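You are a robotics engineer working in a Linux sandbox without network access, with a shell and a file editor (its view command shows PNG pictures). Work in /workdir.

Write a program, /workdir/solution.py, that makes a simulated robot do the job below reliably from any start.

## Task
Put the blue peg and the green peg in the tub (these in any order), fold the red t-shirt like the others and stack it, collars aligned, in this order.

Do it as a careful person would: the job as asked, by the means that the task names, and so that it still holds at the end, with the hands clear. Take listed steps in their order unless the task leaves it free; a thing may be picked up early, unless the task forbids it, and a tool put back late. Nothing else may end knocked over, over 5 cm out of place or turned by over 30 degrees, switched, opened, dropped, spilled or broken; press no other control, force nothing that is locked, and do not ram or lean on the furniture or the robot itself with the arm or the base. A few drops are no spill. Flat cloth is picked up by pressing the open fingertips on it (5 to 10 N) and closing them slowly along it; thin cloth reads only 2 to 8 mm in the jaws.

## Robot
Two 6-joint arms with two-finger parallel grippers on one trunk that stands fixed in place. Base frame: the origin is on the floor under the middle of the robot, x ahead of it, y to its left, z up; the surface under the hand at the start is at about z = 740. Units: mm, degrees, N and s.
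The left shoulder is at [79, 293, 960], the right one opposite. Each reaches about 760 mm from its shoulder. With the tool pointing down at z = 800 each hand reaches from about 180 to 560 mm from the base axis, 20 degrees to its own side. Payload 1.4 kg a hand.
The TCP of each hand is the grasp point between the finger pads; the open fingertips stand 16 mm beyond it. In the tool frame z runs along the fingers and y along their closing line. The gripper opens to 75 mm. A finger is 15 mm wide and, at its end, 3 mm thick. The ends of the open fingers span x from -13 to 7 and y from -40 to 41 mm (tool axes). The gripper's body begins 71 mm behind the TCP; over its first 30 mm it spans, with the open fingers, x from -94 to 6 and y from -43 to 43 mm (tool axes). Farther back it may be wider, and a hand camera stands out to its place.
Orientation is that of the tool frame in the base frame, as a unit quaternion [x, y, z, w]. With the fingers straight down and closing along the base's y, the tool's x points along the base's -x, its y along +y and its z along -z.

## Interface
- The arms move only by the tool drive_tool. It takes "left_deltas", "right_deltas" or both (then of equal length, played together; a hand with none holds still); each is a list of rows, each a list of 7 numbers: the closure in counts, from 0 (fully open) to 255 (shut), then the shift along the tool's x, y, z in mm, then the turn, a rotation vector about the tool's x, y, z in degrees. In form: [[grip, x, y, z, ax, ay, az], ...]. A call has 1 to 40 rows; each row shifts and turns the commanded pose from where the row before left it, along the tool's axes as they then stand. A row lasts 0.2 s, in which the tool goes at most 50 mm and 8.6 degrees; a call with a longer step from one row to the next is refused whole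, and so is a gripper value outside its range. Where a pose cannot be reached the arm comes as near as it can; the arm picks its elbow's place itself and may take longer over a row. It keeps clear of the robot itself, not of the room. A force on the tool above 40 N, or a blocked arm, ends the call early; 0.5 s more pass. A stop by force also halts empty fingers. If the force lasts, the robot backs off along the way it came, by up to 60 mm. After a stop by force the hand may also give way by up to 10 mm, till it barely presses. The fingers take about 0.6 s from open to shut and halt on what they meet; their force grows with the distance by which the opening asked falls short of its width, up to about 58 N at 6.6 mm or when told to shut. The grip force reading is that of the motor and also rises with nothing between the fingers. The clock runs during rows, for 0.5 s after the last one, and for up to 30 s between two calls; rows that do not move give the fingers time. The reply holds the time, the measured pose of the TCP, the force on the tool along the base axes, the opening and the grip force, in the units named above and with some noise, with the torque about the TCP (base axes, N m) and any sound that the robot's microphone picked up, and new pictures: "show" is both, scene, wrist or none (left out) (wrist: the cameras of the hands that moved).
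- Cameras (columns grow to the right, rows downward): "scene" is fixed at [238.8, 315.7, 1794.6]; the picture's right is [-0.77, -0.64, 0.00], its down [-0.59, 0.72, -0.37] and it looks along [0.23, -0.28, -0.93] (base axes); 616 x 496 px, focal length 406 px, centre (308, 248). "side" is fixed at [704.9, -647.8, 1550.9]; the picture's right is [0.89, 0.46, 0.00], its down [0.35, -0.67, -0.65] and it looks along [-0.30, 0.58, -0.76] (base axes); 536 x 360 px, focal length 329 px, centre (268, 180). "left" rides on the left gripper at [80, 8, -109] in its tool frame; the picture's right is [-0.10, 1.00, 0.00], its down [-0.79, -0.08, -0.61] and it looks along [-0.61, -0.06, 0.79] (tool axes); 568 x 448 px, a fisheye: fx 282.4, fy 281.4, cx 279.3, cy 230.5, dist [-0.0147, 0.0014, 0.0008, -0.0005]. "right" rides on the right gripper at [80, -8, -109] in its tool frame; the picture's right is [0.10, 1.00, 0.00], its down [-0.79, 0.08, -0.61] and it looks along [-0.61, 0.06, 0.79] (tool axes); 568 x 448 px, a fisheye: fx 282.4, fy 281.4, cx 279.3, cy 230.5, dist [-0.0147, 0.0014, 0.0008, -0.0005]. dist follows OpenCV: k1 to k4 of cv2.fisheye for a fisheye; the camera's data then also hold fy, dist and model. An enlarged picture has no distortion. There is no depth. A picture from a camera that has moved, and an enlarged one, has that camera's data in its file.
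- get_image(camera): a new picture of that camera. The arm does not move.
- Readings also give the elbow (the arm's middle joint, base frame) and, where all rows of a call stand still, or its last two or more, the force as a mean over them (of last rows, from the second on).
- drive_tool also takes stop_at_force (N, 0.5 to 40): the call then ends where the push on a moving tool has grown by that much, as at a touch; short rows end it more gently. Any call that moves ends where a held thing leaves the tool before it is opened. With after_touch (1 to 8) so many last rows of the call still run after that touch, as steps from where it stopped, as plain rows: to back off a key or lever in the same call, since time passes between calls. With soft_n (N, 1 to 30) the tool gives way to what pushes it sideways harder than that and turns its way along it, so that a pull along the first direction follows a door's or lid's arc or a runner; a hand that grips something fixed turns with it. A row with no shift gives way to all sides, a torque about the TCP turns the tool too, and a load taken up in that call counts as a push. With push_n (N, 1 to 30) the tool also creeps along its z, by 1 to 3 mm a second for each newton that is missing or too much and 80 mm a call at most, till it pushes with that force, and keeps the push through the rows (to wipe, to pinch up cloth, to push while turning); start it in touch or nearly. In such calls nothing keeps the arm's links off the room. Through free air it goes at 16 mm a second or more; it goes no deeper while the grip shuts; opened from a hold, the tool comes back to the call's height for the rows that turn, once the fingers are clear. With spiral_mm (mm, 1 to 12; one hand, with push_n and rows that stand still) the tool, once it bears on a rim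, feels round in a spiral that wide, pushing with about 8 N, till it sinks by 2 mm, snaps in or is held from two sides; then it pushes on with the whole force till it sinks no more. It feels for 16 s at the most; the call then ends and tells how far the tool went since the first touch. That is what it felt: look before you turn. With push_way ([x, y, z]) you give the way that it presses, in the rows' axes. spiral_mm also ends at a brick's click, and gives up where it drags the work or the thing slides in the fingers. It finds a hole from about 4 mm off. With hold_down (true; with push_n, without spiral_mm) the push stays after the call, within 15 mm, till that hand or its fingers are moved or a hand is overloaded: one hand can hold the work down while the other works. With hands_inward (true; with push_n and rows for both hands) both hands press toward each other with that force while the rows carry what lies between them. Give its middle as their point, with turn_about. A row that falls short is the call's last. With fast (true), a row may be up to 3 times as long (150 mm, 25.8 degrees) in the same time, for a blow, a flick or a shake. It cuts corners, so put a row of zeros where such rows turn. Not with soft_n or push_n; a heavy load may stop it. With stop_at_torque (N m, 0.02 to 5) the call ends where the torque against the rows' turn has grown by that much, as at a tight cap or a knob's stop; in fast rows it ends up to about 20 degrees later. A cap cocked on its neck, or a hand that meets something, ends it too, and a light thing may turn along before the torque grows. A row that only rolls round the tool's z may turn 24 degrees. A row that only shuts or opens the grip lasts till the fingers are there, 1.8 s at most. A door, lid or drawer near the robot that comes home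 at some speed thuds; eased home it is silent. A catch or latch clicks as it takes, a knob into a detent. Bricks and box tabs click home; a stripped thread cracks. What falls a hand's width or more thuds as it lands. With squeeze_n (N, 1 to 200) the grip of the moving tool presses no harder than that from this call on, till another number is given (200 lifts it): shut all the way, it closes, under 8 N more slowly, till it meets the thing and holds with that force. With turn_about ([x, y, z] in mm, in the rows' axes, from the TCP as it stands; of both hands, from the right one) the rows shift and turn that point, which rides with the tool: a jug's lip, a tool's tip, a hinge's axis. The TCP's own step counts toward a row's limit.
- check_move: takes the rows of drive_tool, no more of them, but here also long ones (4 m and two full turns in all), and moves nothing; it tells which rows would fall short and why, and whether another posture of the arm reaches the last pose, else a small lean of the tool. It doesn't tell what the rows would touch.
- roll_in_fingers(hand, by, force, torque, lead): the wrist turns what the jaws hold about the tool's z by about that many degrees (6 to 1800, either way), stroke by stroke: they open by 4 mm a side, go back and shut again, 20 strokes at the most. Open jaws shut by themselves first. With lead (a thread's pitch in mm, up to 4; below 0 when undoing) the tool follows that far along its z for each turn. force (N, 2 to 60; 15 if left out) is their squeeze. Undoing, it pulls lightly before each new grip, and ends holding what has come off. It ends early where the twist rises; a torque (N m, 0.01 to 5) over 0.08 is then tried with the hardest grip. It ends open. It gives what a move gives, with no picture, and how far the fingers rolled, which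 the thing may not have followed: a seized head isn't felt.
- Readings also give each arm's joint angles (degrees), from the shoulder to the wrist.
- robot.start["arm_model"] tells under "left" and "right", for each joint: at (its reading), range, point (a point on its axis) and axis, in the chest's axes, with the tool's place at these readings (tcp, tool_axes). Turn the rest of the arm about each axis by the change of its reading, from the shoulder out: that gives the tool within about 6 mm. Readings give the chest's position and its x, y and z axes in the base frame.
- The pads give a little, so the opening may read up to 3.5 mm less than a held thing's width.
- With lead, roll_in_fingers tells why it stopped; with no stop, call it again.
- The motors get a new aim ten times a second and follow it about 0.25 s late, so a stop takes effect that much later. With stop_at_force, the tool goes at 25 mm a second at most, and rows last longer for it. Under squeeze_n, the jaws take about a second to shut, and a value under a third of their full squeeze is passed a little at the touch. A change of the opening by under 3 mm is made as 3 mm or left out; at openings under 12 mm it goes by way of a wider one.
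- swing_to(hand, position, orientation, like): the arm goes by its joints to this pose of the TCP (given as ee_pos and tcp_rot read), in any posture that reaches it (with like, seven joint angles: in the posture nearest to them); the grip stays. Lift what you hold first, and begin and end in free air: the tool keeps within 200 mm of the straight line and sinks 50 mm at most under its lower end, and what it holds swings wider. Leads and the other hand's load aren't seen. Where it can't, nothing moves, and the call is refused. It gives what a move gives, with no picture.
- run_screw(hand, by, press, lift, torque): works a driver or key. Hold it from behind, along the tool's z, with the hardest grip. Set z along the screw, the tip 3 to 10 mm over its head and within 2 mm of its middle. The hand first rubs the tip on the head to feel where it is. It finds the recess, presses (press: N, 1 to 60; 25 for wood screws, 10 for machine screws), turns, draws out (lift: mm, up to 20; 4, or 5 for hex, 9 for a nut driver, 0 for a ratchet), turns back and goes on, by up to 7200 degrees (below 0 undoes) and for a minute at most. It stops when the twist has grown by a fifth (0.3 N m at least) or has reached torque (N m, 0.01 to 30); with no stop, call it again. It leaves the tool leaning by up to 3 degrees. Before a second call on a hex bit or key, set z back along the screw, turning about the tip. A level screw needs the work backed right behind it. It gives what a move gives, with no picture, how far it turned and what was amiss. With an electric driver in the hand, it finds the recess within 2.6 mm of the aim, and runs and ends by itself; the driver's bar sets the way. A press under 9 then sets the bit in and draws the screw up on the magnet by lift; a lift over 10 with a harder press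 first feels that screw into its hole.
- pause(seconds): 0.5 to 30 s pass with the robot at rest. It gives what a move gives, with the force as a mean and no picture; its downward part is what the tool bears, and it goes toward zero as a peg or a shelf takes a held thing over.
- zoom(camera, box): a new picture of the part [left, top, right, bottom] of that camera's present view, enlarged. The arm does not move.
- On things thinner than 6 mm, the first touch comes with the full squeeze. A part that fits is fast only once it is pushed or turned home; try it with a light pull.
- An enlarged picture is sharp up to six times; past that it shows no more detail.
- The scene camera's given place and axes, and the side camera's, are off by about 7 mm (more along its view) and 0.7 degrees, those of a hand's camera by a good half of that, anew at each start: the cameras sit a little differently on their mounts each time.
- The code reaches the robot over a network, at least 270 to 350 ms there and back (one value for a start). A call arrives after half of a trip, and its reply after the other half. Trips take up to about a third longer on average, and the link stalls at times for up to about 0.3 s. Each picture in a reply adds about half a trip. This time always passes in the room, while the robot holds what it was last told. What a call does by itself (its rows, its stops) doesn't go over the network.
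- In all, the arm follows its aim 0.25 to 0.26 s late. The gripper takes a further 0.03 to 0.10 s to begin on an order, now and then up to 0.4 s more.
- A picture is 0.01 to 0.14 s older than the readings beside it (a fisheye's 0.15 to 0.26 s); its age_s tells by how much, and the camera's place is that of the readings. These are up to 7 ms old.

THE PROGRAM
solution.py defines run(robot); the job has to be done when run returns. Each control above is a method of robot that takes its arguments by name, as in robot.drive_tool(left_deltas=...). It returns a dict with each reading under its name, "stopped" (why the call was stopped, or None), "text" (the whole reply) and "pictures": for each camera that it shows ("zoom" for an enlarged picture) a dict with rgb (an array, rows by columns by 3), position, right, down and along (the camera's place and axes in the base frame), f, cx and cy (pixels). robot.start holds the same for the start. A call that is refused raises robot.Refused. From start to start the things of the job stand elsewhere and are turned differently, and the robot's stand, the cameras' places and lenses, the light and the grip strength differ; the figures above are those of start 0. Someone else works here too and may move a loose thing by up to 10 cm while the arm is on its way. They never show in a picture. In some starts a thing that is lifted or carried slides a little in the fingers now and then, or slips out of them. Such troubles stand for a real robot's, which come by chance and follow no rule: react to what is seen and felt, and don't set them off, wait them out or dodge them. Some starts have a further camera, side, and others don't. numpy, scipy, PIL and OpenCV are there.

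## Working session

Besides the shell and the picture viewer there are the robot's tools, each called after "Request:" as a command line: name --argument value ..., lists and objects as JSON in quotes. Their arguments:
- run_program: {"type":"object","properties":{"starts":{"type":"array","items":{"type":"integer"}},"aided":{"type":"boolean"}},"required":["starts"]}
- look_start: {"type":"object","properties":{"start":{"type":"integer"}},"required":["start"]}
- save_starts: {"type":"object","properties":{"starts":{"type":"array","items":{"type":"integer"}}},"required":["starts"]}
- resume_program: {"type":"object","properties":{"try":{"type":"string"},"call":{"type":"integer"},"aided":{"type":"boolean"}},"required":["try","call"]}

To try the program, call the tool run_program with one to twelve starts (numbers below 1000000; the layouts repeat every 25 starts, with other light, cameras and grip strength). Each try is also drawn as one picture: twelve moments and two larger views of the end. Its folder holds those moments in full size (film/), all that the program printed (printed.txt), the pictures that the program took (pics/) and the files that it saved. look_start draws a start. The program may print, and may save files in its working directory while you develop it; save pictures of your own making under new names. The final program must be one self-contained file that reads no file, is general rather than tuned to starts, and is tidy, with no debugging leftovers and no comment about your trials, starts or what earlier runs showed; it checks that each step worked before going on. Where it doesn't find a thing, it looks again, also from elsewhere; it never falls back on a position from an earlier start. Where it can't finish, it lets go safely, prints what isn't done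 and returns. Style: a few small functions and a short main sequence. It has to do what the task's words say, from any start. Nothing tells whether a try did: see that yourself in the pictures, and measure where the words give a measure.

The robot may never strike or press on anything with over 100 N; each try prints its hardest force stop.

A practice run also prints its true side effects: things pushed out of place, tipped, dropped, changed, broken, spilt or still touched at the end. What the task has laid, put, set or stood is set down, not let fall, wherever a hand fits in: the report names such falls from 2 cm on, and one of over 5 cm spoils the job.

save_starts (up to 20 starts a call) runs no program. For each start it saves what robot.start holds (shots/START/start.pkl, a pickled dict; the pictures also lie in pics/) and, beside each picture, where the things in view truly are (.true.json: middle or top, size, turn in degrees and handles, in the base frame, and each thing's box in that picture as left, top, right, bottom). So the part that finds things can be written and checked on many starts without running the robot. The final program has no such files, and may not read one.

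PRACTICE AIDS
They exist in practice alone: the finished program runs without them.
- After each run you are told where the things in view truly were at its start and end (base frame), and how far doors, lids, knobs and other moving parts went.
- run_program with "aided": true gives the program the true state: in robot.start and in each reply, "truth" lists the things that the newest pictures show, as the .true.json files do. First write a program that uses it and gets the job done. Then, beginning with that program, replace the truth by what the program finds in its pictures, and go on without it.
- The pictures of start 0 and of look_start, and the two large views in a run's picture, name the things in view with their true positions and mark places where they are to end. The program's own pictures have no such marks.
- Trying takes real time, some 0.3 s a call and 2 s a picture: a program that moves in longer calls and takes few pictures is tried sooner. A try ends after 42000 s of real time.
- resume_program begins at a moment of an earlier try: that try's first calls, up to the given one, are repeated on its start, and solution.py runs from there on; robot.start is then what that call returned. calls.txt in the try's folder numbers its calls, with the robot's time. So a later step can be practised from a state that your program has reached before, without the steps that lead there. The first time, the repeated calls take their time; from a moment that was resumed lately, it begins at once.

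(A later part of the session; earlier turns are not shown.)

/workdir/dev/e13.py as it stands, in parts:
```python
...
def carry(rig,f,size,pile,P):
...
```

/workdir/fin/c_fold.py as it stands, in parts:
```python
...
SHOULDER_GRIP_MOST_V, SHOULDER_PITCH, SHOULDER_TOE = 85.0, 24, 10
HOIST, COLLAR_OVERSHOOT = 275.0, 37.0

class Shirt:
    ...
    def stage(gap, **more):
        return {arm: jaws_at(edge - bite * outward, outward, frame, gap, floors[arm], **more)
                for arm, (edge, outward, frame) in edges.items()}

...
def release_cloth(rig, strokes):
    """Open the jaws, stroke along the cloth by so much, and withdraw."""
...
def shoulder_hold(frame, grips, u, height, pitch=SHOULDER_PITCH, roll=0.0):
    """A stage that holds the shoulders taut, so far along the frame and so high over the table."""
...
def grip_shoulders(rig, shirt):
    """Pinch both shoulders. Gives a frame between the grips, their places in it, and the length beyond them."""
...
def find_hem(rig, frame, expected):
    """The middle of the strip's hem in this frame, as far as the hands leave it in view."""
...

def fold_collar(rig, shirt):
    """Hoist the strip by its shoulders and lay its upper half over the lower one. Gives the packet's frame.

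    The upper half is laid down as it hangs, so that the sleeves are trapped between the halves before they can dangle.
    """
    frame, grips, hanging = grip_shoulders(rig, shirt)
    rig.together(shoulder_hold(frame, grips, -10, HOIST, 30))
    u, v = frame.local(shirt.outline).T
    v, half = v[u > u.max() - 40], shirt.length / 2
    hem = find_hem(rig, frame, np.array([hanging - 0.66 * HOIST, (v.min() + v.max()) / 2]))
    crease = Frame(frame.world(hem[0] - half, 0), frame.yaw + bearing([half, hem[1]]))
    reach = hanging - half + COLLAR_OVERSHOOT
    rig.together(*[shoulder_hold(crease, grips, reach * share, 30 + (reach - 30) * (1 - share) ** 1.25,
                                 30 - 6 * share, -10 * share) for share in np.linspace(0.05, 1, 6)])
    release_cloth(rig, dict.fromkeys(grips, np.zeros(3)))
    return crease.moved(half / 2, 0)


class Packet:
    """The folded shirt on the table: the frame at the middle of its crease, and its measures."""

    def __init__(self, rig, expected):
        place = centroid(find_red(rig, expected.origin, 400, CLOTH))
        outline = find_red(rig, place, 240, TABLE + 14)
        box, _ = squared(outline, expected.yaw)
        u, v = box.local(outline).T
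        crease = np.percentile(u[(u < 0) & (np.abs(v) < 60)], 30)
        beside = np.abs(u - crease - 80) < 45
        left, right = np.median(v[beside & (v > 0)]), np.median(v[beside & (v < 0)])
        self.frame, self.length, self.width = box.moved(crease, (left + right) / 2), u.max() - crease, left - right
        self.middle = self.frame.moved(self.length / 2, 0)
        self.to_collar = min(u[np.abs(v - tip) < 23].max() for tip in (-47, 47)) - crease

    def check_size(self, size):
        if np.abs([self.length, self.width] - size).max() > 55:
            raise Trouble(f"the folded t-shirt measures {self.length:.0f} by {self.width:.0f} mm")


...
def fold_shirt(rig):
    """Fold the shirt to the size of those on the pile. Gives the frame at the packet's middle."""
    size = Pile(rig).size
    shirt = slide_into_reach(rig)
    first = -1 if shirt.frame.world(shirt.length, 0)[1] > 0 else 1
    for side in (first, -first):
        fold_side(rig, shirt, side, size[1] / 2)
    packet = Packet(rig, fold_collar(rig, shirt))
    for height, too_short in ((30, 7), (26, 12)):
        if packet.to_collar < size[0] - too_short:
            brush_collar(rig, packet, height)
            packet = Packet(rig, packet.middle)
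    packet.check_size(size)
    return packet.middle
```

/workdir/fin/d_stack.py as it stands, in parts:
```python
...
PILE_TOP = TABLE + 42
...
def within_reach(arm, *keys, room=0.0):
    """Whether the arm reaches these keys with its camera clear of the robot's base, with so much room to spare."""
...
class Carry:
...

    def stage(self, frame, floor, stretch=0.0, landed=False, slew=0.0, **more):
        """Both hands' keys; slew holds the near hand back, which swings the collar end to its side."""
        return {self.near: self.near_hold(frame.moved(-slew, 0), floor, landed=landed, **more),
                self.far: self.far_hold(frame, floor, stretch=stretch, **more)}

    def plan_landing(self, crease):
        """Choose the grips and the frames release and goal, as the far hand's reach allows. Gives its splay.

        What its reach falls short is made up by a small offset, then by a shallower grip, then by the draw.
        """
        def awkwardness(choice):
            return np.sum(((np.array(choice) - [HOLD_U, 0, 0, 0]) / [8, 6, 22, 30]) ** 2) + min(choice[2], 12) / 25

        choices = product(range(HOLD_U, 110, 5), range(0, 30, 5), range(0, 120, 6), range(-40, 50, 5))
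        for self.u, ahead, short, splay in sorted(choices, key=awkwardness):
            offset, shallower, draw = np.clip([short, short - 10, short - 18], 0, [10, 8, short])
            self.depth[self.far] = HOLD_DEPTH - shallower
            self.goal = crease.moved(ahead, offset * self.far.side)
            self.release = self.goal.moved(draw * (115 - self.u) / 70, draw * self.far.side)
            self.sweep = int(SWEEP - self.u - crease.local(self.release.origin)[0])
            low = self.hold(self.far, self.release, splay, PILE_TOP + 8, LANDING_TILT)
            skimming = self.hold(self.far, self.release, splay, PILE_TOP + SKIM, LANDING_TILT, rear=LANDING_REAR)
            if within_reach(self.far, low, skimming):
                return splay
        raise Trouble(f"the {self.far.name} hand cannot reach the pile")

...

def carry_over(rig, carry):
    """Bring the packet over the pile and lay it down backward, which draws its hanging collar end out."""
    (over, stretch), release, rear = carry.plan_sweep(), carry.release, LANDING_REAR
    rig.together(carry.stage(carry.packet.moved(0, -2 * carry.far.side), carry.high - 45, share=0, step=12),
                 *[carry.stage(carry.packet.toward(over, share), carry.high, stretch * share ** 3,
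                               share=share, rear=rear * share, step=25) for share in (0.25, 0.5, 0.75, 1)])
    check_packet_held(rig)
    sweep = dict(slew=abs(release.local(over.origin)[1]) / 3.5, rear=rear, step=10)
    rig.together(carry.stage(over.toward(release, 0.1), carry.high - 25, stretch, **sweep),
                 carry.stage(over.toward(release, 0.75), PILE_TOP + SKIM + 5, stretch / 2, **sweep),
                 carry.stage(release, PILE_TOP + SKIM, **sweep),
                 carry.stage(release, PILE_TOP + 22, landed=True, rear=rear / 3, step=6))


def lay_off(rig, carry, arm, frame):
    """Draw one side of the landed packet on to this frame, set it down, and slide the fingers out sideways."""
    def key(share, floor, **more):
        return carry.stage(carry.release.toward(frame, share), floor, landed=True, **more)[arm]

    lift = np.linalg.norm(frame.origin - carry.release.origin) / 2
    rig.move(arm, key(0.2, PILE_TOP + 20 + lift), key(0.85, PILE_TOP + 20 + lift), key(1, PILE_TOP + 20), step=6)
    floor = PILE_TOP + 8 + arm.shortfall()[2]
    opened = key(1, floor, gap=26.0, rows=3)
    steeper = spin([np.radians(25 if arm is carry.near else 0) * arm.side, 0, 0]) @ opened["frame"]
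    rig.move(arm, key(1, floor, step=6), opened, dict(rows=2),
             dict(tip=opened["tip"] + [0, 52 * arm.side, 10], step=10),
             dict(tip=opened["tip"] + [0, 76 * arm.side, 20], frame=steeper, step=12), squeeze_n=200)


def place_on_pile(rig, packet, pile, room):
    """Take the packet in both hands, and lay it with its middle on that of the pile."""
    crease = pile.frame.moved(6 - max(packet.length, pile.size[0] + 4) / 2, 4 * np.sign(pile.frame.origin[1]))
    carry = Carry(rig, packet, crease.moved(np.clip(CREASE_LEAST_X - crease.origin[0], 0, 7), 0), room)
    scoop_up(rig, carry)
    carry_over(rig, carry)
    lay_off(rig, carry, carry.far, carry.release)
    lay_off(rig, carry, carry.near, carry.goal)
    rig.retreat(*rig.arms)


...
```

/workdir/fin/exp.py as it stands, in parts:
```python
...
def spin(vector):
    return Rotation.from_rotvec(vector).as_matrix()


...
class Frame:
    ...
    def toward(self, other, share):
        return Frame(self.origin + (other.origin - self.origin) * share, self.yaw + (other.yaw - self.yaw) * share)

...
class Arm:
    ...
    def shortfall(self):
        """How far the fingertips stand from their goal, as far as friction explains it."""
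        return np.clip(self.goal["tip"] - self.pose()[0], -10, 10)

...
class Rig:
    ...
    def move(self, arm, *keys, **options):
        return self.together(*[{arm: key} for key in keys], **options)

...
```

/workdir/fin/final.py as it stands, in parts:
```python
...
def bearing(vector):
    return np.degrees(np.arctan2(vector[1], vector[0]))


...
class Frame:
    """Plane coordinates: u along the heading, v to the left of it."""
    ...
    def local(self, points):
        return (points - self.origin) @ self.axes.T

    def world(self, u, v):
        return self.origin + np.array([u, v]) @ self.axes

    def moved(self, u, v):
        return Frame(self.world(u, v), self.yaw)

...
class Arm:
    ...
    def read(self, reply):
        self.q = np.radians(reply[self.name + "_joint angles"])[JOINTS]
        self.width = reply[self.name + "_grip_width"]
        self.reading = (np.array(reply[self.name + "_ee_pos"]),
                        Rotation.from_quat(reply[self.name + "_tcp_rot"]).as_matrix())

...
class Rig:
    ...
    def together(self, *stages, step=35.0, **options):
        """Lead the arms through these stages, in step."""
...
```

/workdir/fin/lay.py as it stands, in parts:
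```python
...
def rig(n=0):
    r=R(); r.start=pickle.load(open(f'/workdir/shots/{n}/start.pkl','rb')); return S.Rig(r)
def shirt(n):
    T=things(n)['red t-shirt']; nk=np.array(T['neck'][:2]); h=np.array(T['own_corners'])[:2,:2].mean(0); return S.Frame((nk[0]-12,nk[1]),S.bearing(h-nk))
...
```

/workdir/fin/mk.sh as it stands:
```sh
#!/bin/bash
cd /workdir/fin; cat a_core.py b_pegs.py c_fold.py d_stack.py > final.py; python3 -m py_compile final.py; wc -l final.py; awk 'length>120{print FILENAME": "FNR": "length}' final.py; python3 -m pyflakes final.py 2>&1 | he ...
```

```bash
cd /workdir/fin; python3 - <<'E'
import re
c=open('c_fold.py').read()
old=c[c.index('def fold_collar'):c.index('class Packet')]
new='''def fold_collar(rig, shirt, top_sleeve):
    """Hoist the strip by its shoulders and swing its upper half over the lower one. Gives the packet's frame.

    The sleeve that was folded last dangles on its own side; the swing veers off that side to lay its cuff well inside.
    """
    frame, grips, hanging = grip_shoulders(rig, shirt)
    rig.together(shoulder_hold(frame, grips, -10, HOIST, 30))
    u, v = frame.local(shirt.outline).T
    v, half = v[u > u.max() - 40], shirt.length / 2
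    hem = find_hem(rig, frame, np.array([hanging - 0.66 * HOIST, (v.min() + v.max()) / 2]))
    crease = Frame(frame.world(hem[0] - half, 0), frame.yaw + bearing([half, hem[1]]))
    radius = hanging - half + COLLAR_OVERSHOOT
    rig.together(*[shoulder_hold(crease.moved(0, -top_sleeve * COLLAR_VEER * np.sin(2 * angle)), grips,
                                 radius * np.sin(angle), 30 + (radius - 22) * np.cos(angle),
                                 30 - 4 * angle, -6.37 * angle) for angle in np.linspace(0.2, np.pi / 2, 7)])
    release_cloth(rig, dict.fromkeys(grips, np.zeros(3)))
    return crease.moved(half / 2, 0)


'''
c=c.replace(old,new).replace('HOIST, COLLAR_OVERSHOOT = 275.0, 37.0','HOIST, COLLAR_OVERSHOOT, COLLAR_VEER = 275.0, 37.0, 30.0').replace('fold_collar(rig, shirt))','fold_collar(rig, shirt, -first))')
open('c_fold.py','w').write(c)
d=open('d_stack.py').read(); v=open('v2/d_stack.py').read()
def part(s,a,b): return s[s.index(a):s.index(b)]
d=d.replace(part(d,'    def stage(self, frame, floor, stretch','    def plan_landing'),part(v,'    def stage(self, frame, floor, stretch','    def plan_landing'))
d=d.replace(part(d,'def carry_over','def lay_off'),part(v,'def carry_over','def lay_off'))
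open('d_stack.py','w').write(d)
E
for room in 0 10 16; do sed "s/if within_reach(self.far, low, skimming):/if within_reach(self.far, low, skimming, room=$room):/" d_stack.py > /tmp/d.py; cat a_core.py b_pegs.py c_fold.py /tmp/d.py > final.py; python3 lay.py | sed 's/packet.*//' > /tmp/lay$room.txt; done; diff /tmp/lay0.txt /tmp/lay10.txt; echo; diff /tmp/lay0.txt /tmp/lay16.txt | grep '>' ; cat mk.sh; head -8 finals.py; grep -B3 -A6 "TEXT" ../runs/035_start278/log.txt | cut -c1-330
```

```text
2,5c2,5
< 1 (276, -421, -1) u 80 goal [2. 0.] release [2. 0.] over [102.   0.] 1 splay [-10, -25] [-10, -25] 
< 2 (298, -392, 3) u 75 goal [0. 0.] release [0. 0.] over [105.   0.] 0.5 splay [-10, -25] [-10, -25] 
< 3 (355, -392, 20) u 75 goal [0. 0.] release [0. 0.] over [105.   0.] 0 splay [-5, -25] [-5, -25] 
< 4 (289, -352, 10) u 75 goal [0. 0.] release [0. 0.] over [105.  -0.] 0 splay [-20, -25] [-25, -25] 
---
> 1 (276, -421, -1) u 80 goal [2. 6.] release [2. 6.] over [102.   6.] 1 splay [-15, -25] [-15, -25] 
> 2 (298, -392, 3) u 75 goal [0. 0.] release [0. 0.] over [105.   0.] 0.5 splay [-15, -25] [-15, -25] 
> 3 (355, -392, 20) u 75 goal [0. 0.] release [0. 0.] over [105.   0.] 0 splay [-10, -25] [-10, -25] 
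> 4 (289, -352, 10) u 75 goal [0. 0.] release [0. 0.] over [105.  -0.] 0.5 splay [-20, -25] [-30, -25] 
9,10c9,10
< 8 (291, -449, 12) u 75 goal [ 0. 10.] release [ 7. 22.] over [105.  22.] 0.5 splay [-25, -25] [-25, -25] 
< 9 (311, -453, -2) u 75 goal [0. 0.] release [0. 0.] over [105.   0.] 1 splay [5, -20] [5, -25] 
---
> 8 (291, -449, 12) u 80 goal [ 0. 10.] release [ 9. 28.] over [99. 28.] 0.5 splay [-25, -25] [-25, -25] 
> 9 (311, -453, -2) u 75 goal [ 0. 10.] release [ 0. 10.] over [104.  10.] 1 splay [0, -20] [0, -25] 
12,14c12,14
< 11 (327, -391, 11) u 75 goal [0. 0.] release [0. 0.] over [105.  -0.] 0 splay [-5, -25] [-5, -25] 
< 12 (290, -488, 23) u 85 goal [ 5. 10.] release [26. 58.] over [95. 58.] 0.5 splay [-25, -25] [-35, -25] 
< 13 (329.0, -399.0, 14.0) u 75 goal [0. 0.] release [0. 0.] over [105.   0.] 0 splay [-10, -25] [-10, -25] 
---
> 11 (327, -391, 11) u 75 goal [0. 0.] release [0. 0.] over [105.  -0.] 0.5 splay [-15, -25] [-15, -25] 
> 12 (290, -488, 23) u 75 goal [ 5. 10.] release [43. 76.] over [105.  76.] 0.5 splay [-25, -25] [-40, -25] 
> 13 (329.0, -399.0, 14.0) u 75 goal [0. 0.] release [0. 0.] over [105.   0.] 0.5 splay [-15, -25] [-15, -25] 
17c17
< 16 (337.0, -460.0, 14.0) u 75 goal [-0.  6.] release [-0.  6.] over [105.   6.] 0.5 splay [-5, -25] [-5, -25] 
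---
> 16 (337.0, -460.0, 14.0) u 80 goal [-0. 10.] release [-0. 10.] over [100.  10.] 0.5 splay [-10, -25] [-10, -25] 
20,21c20,21
< 19 (299.0, -457.0, 17.0) u 80 goal [ 5. 10.] release [11. 22.] over [100.  22.] 0.5 splay [-25, -25] [-25, -25] 
< 20 (280.0, -342.0, -3.0) u 75 goal [0. 0.] release [0. 0.] over [105.  -0.] 0 splay [-10, -25] [-10, -25] 
---
> 19 (299.0, -457.0, 17.0) u 75 goal [ 0. 10.] release [17. 40.] over [104.  40.] 0.5 splay [-25, -25] [-30, -25] 
> 20 (280.0, -342.0, -3.0) u 75 goal [0. 0.] release [0. 0.] over [105.  -0.] 0.5 splay [-15, -25] [-15, -25] 
25c25
< 24 (287.0, -355.0, -9.0) u 75 goal [0. 0.] release [0. 0.] over [105.   0.] 0.5 splay [0, -20] [0, -25] 
---
> 24 (287.0, -355.0, -9.0) u 75 goal [0. 0.] release [0. 0.] over [105.   0.] 0.5 splay [-5, -20] [-5, -25] 

> 1 (276, -421, -1) u 80 goal [ 7. 10.] release [ 7. 10.] over [102.  10.] 1 splay [-15, -25] [-15, -25] 
> 2 (298, -392, 3) u 75 goal [0. 0.] release [0. 0.] over [105.   0.] 1 splay [-20, -25] [-20, -25] 
> 3 (355, -392, 20) u 75 goal [0. 0.] release [0. 0.] over [105.   0.] 0 splay [-15, -25] [-15, -25] 
> 4 (289, -352, 10) u 75 goal [0. 0.] release [0. 0.] over [105.  -0.] 0.5 splay [-20, -25] [-30, -25] 
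> 5 (272, -333, -2) u 75 goal [ 6. -0.] release [ 6. -0.] over [111.   0.] 0.5 splay [-15, -25] [-20, -25] 
> 7 (319, -392, 0) u 75 goal [0. 0.] release [0. 0.] over [105.   0.] 0.5 splay [-5, -25] [-5, -25] 
> 8 (291, -449, 12) u 80 goal [ 5. 10.] release [17. 34.] over [100.  34.] 0.5 splay [-25, -25] [-25, -25] 
> 9 (311, -453, -2) u 75 goal [ 0. 10.] release [ 3. 16.] over [104.  16.] 1 splay [-5, -20] [-5, -25] 
> 11 (327, -391, 11) u 75 goal [0. 0.] release [0. 0.] over [105.  -0.] 0.5 splay [-15, -25] [-15, -25] 
> 12 (290, -488, 23) u 75 goal [10. 10.] release [48. 76.] over [105.  76.] 0.5 splay [-25, -25] [-40, -25] 
> 13 (329.0, -399.0, 14.0) u 75 goal [0. 0.] release [0. 0.] over [105.   0.] 0.5 splay [-20, -25] [-20, -25] 
> 15 (341.0, -475.0, -13.0) u 75 goal [0. 6.] release [0. 6.] over [104.  46.] 1 splay [20, -25] [30, -25] 
> 16 (337.0, -460.0, 14.0) u 80 goal [ 5. 10.] release [ 5. 10.] over [100.  10.] 0.5 splay [-10, -25] [-10, -25] 
> 19 (299.0, -457.0, 17.0) u 80 goal [ 5. 10.] release [20. 40.] over [100.  40.] 0.5 splay [-25, -25] [-30, -25] 
> 20 (280.0, -342.0, -3.0) u 75 goal [0. 0.] release [0. 0.] over [105.  -0.] 0.5 splay [-15, -25] [-15, -25] 
> 24 (287.0, -355.0, -9.0) u 75 goal [0. 0.] release [0. 0.] over [105.   0.] 0.5 splay [-5, -20] [-5, -25] 
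#!/bin/bash
cd /workdir/fin; cat a_core.py b_pegs.py c_fold.py d_stack.py > final.py; python3 -m py_compile final.py; wc -l final.py; awk 'length>120{print FILENAME": "FNR": "length}' final.py; python3 -m pyflakes final.py 2>&1 | head
import sys,glob,json,importlib.util,numpy as np,cv2
sp=importlib.util.spec_from_file_location('S','/workdir/fin/final.py'); S=importlib.util.module_from_spec(sp); sp.loader.exec_module(S)
def pic(f):
    p=json.load(open(f[:-4]+'.json')); p={k:(np.array(v) if isinstance(v,list) else v) for k,v in p.items()}; p['rgb']=cv2.imread(f)[:,:,::-1].copy(); return p
def ortho(p,c,z,rad=165,s=0.85):
    rgb,_=S.top_view(p,c,rad,z,s); return np.ascontiguousarray(rgb[::-1,::-1,::-1])
if __name__=='__main__':
    ims=[]
 254.8 carry_over l goal [ 314. -362.  812.] off [ 2. -0.  2.] rot [ 1.  0. -1.] F [ 4. -8. -5.] w 8.0 q [ 63.  75.  67. -37.  75.  93.] 
 256.6 lay_off l goal [ 314. -362.  810.] off [ 2. -1.  2.] rot [ 1. -0. -0.] F [ 4. -9. -4.] w 8.0 q [ 64.  73.  68. -37.  78.  84.] 
 258.8 lay_off l goal [ 315. -288.  823.] off [  1. -74. -15.] rot [ 0. -0. -0.] F [ 2. -2. -0.] w 7.0 q [ 64.  74.  68. -37.  79.  84.] 
TEXT ["stopped in row 6 (right hand): the force on the tool changed by as much as was asked; the commanded pose now lies on the row's line, as far along as the tool got"]
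 262.6 let_go_safely r goal [ 348. -446.  750.] off [-8. 11. 44.] rot [-3.  1.  2.] F [ 1. -2.  4.] w 9.4 q [-37.  49.  84.  72.  63. -37.] stopped in row 6 (right hand): the force on the tool changed by as much as was asked; the commanded pose now lies on the row's line, as far along as the tool got
 264.5 let_go_safely l goal [ 316. -361.  808.] off [ 0. -2.  6.] rot [ 1.  0. -0.] F [0. 1. 0.] w 33.9 q [ 64.  74.  68. -38.  79.  84.] 
 265.6 let_go_safely l goal [ 316. -361.  828.] off [ 1.  1. -4.] rot [ 0. -0. -0.] F [ 4. -7. -5.] w 33.9 q [ 64.  71.  70. -36.  79.  84.] 
 266.9 let_go_safely l goal [ 316. -361.  885.] off [ 2. -2. 15.] rot [2. 0. 0.] F [ 2. -4. -1.] w 33.9 q [ 64.  62.  72. -30.  79.  84.] 
 276.9 let_go_safely r goal [ 340. -435.  794.] off [0. 1. 3.] rot [-0. -0.  0.] F [-0. -2.  2.] w 34.6 q [-37.  49.  84.  72.  63. -37.] 
 278.6 let_go_safely r goal [ 340. -435.  814.] off [ 1. -3. -5.] rot [ 1. -0. -0.] F [ 0. -0. -2.] w 34.6 q [-37.  47.  84.  73.  64. -37.] 
```

```bash
cd /workdir/fin; python3 - <<'E'
d=open('d_stack.py').read()
d=d.replace("if within_reach(self.far, low, skimming):","if within_reach(self.far, low, skimming, room=5):")
old=d[d.index('def lay_off'):d.index('def place_on_pile')]
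new='''def lay_off(rig, carry, arm, frame):
    """Draw one side of the landed packet on to this frame, set it down, and slide the fingers out sideways."""
    def key(share, floor):
        return carry.stage(carry.release.toward(frame, share), floor, landed=True)[arm]

    lift = np.linalg.norm(frame.origin - carry.release.origin) / 2
    with suppress(Trouble):  # a hand that stops short this close over the pile lets go where it is
        rig.move(arm, key(0.2, PILE_TOP + 20 + lift), key(0.85, PILE_TOP + 20 + lift), key(1, PILE_TOP + 20), step=6)
        rig.move(arm, key(1, PILE_TOP + 8 + arm.shortfall()[2]), step=6)
    axes = arm.goal["frame"]
    opened = arm.goal["tip"] + 8 * axes[:, 1] * np.sign(axes[:, 1] @ [0, -arm.side, 1])
    steeper = spin([np.radians(25 if arm is carry.near else 0) * arm.side, 0, 0]) @ axes
    rig.move(arm, dict(tip=opened, gap=26.0, rows=3), dict(rows=2),
             dict(tip=opened + [3, 52 * arm.side, 10], step=10),
             dict(tip=opened + [3, 76 * arm.side, 20], frame=steeper, step=12), squeeze_n=200)


'''
d=d.replace(old,new); open('d_stack.py','w').write(d)
E
./mk.sh; python3 undefined.py; python3 lay.py | sed 's/packet.*//' | diff /tmp/lay0.txt - | grep '>' ; python3 full.py 3; python3 full.py 12;  python3 stk.py
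```

```text
1359 final.py
python3.13: No module named pyflakes
unused {'run'}
unused methods []
> 1 (276, -421, -1) u 75 goal [2. 6.] release [2. 6.] over [107.   6.] 1 splay [-15, -25] [-15, -25] 
> 2 (298, -392, 3) u 75 goal [0. 0.] release [0. 0.] over [105.   0.] 0.5 splay [-15, -25] [-15, -25] 
> 8 (291, -449, 12) u 80 goal [ 0. 10.] release [ 6. 22.] over [99. 22.] 0.5 splay [-25, -25] [-25, -25] 
> 9 (311, -453, -2) u 80 goal [0. 0.] release [0. 0.] over [100.   0.] 1 splay [5, -25] [5, -25] 
> 11 (327, -391, 11) u 75 goal [0. 0.] release [0. 0.] over [105.  -0.] 0 splay [-10, -25] [-10, -25] 
> 12 (290, -488, 23) u 85 goal [10. 10.] release [31. 58.] over [95. 58.] 0.5 splay [-25, -25] [-35, -25] 
> 13 (329.0, -399.0, 14.0) u 75 goal [0. 0.] release [0. 0.] over [105.   0.] 0.5 splay [-15, -25] [-15, -25] 
> 16 (337.0, -460.0, 14.0) u 80 goal [-0.  6.] release [-0.  6.] over [100.   6.] 0.5 splay [-5, -25] [-5, -25] 
> 19 (299.0, -457.0, 17.0) u 85 goal [ 5. 10.] release [10. 22.] over [94. 22.] 0.5 splay [-25, -25] [-25, -25] 
> 20 (280.0, -342.0, -3.0) u 75 goal [0. 0.] release [0. 0.] over [105.  -0.] 0.5 splay [-15, -25] [-15, -25] 
fit 0.1260287752695689
done: blue peg into the tub
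done: green peg into the tub
brushed
done: fold the red t-shirt
overhang at the crease, right, collar and left edges (mm): [3. 2. 3. 3.]
done: stack it neatly
124 set() {'blue': array([-4.,  5.]), 'green': array([ -3., -23.])} 18
fit 0.1325000726781952
done: blue peg into the tub
done: green peg into the tub
brushed
done: fold the red t-shirt
overhang at the crease, right, collar and left edges (mm): [2. 2. 3. 3.]
done: stack it neatly
124 {'right tip []', 'left tip []'} {'blue': array([-4.,  5.]), 'green': array([ -3., -23.])} 38
0 ([0, -20], [0, -25]) [ 0.  0. 60.] [ 0.  0. 63.]   
1 ([-15, -25], [-15, -25]) [ 0.  0. 60.] [ 0.  0. 66.]   
2 ([-15, -25], [-15, -25]) [ 0.  0. 60.] [ 0.  0. 66.]   
3 ([-5, -25], [-5, -25]) [ 0.  0. 60.] [ 0.  0. 65.]   
4 ([-20, -25], [-25, -25]) [ 0.  0. 60.] [ 0.  0. 66.]   
5 ([-15, -25], [-15, -25]) [ 0.  0. 60.] [ 0.  0. 66.]   
6 ([20, -25], [35, -25]) [ 0.  0. 60.] [ 0.  0. 66.]   
7 ([0, -25], [0, -25]) [ 0.  0. 60.] [ 0.  0. 66.]   
8 ([-25, -25], [-25, -25]) [ 0.  0. 60.] [ 0.  0. 66.]   
9 ([5, -25], [5, -25]) [ 0.  0. 60.] [ 0.  0. 66.]   
10 ([0, -25], [0, -25]) [ 0.  0. 60.] [ 0.  0. 65.]   
11 ([-10, -25], [-10, -25]) [ 0.  0. 60.] [ 0.  0. 63.]   
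12 ([-25, -25], [-35, -25]) [ 0.  0. 60.] [ 0.  0. 68.]   
13 ([-15, -25], [-15, -25]) [ 0.  0. 60.] [ 0.  0. 64.]   
14 ([0, -25], [0, -25]) [ 0.  0. 60.] [ 0.  0. 66.]   
15 ([20, -25], [30, -25]) [ 0.  0. 60.] [ 0.  0. 66.]   
16 ([-5, -25], [-5, -25]) [ 0.  0. 60.] [ 0.  0. 67.]   
17 ([0, -25], [0, -25]) [ 0.  0. 60.] [ 0.  0. 63.] [np.float64(6.3), 'right', ['place_on_pile', 'carry_over']]  
18 ([5, -25], [5, -25]) [ 0.  0. 60.] [ 0.  0. 66.]   
19 ([-25, -25], [-25, -25]) [ 0.  0. 60.] [ 0.  0. 66.]   
20 ([-15, -25], [-15, -25]) [ 0.  0. 60.] [ 0.  0. 66.]   
21 ([0, -25], [0, -25]) [ 0.  0. 60.] [ 0.  0. 63.]   
22 ([0, -25], [0, -25]) [ 0.  0. 60.] [ 0.  0. 63.]   
23 ([5, -25], [5, -25]) [ 0.  0. 60.] [ 0.  0. 66.]   
24 ([0, -20], [0, -25]) [ 0.  0. 60.] [ 0.  0. 66.]   
```

```bash
cd /workdir/fin; grep -n "warn" cmp.py | cut -c1-260; mkdir -p v3; cp a_core.py b_pegs.py c_fold.py d_stack.py final.py v3/; cp final.py ../solution.py
```

```text
39:    return log,m.warn
```

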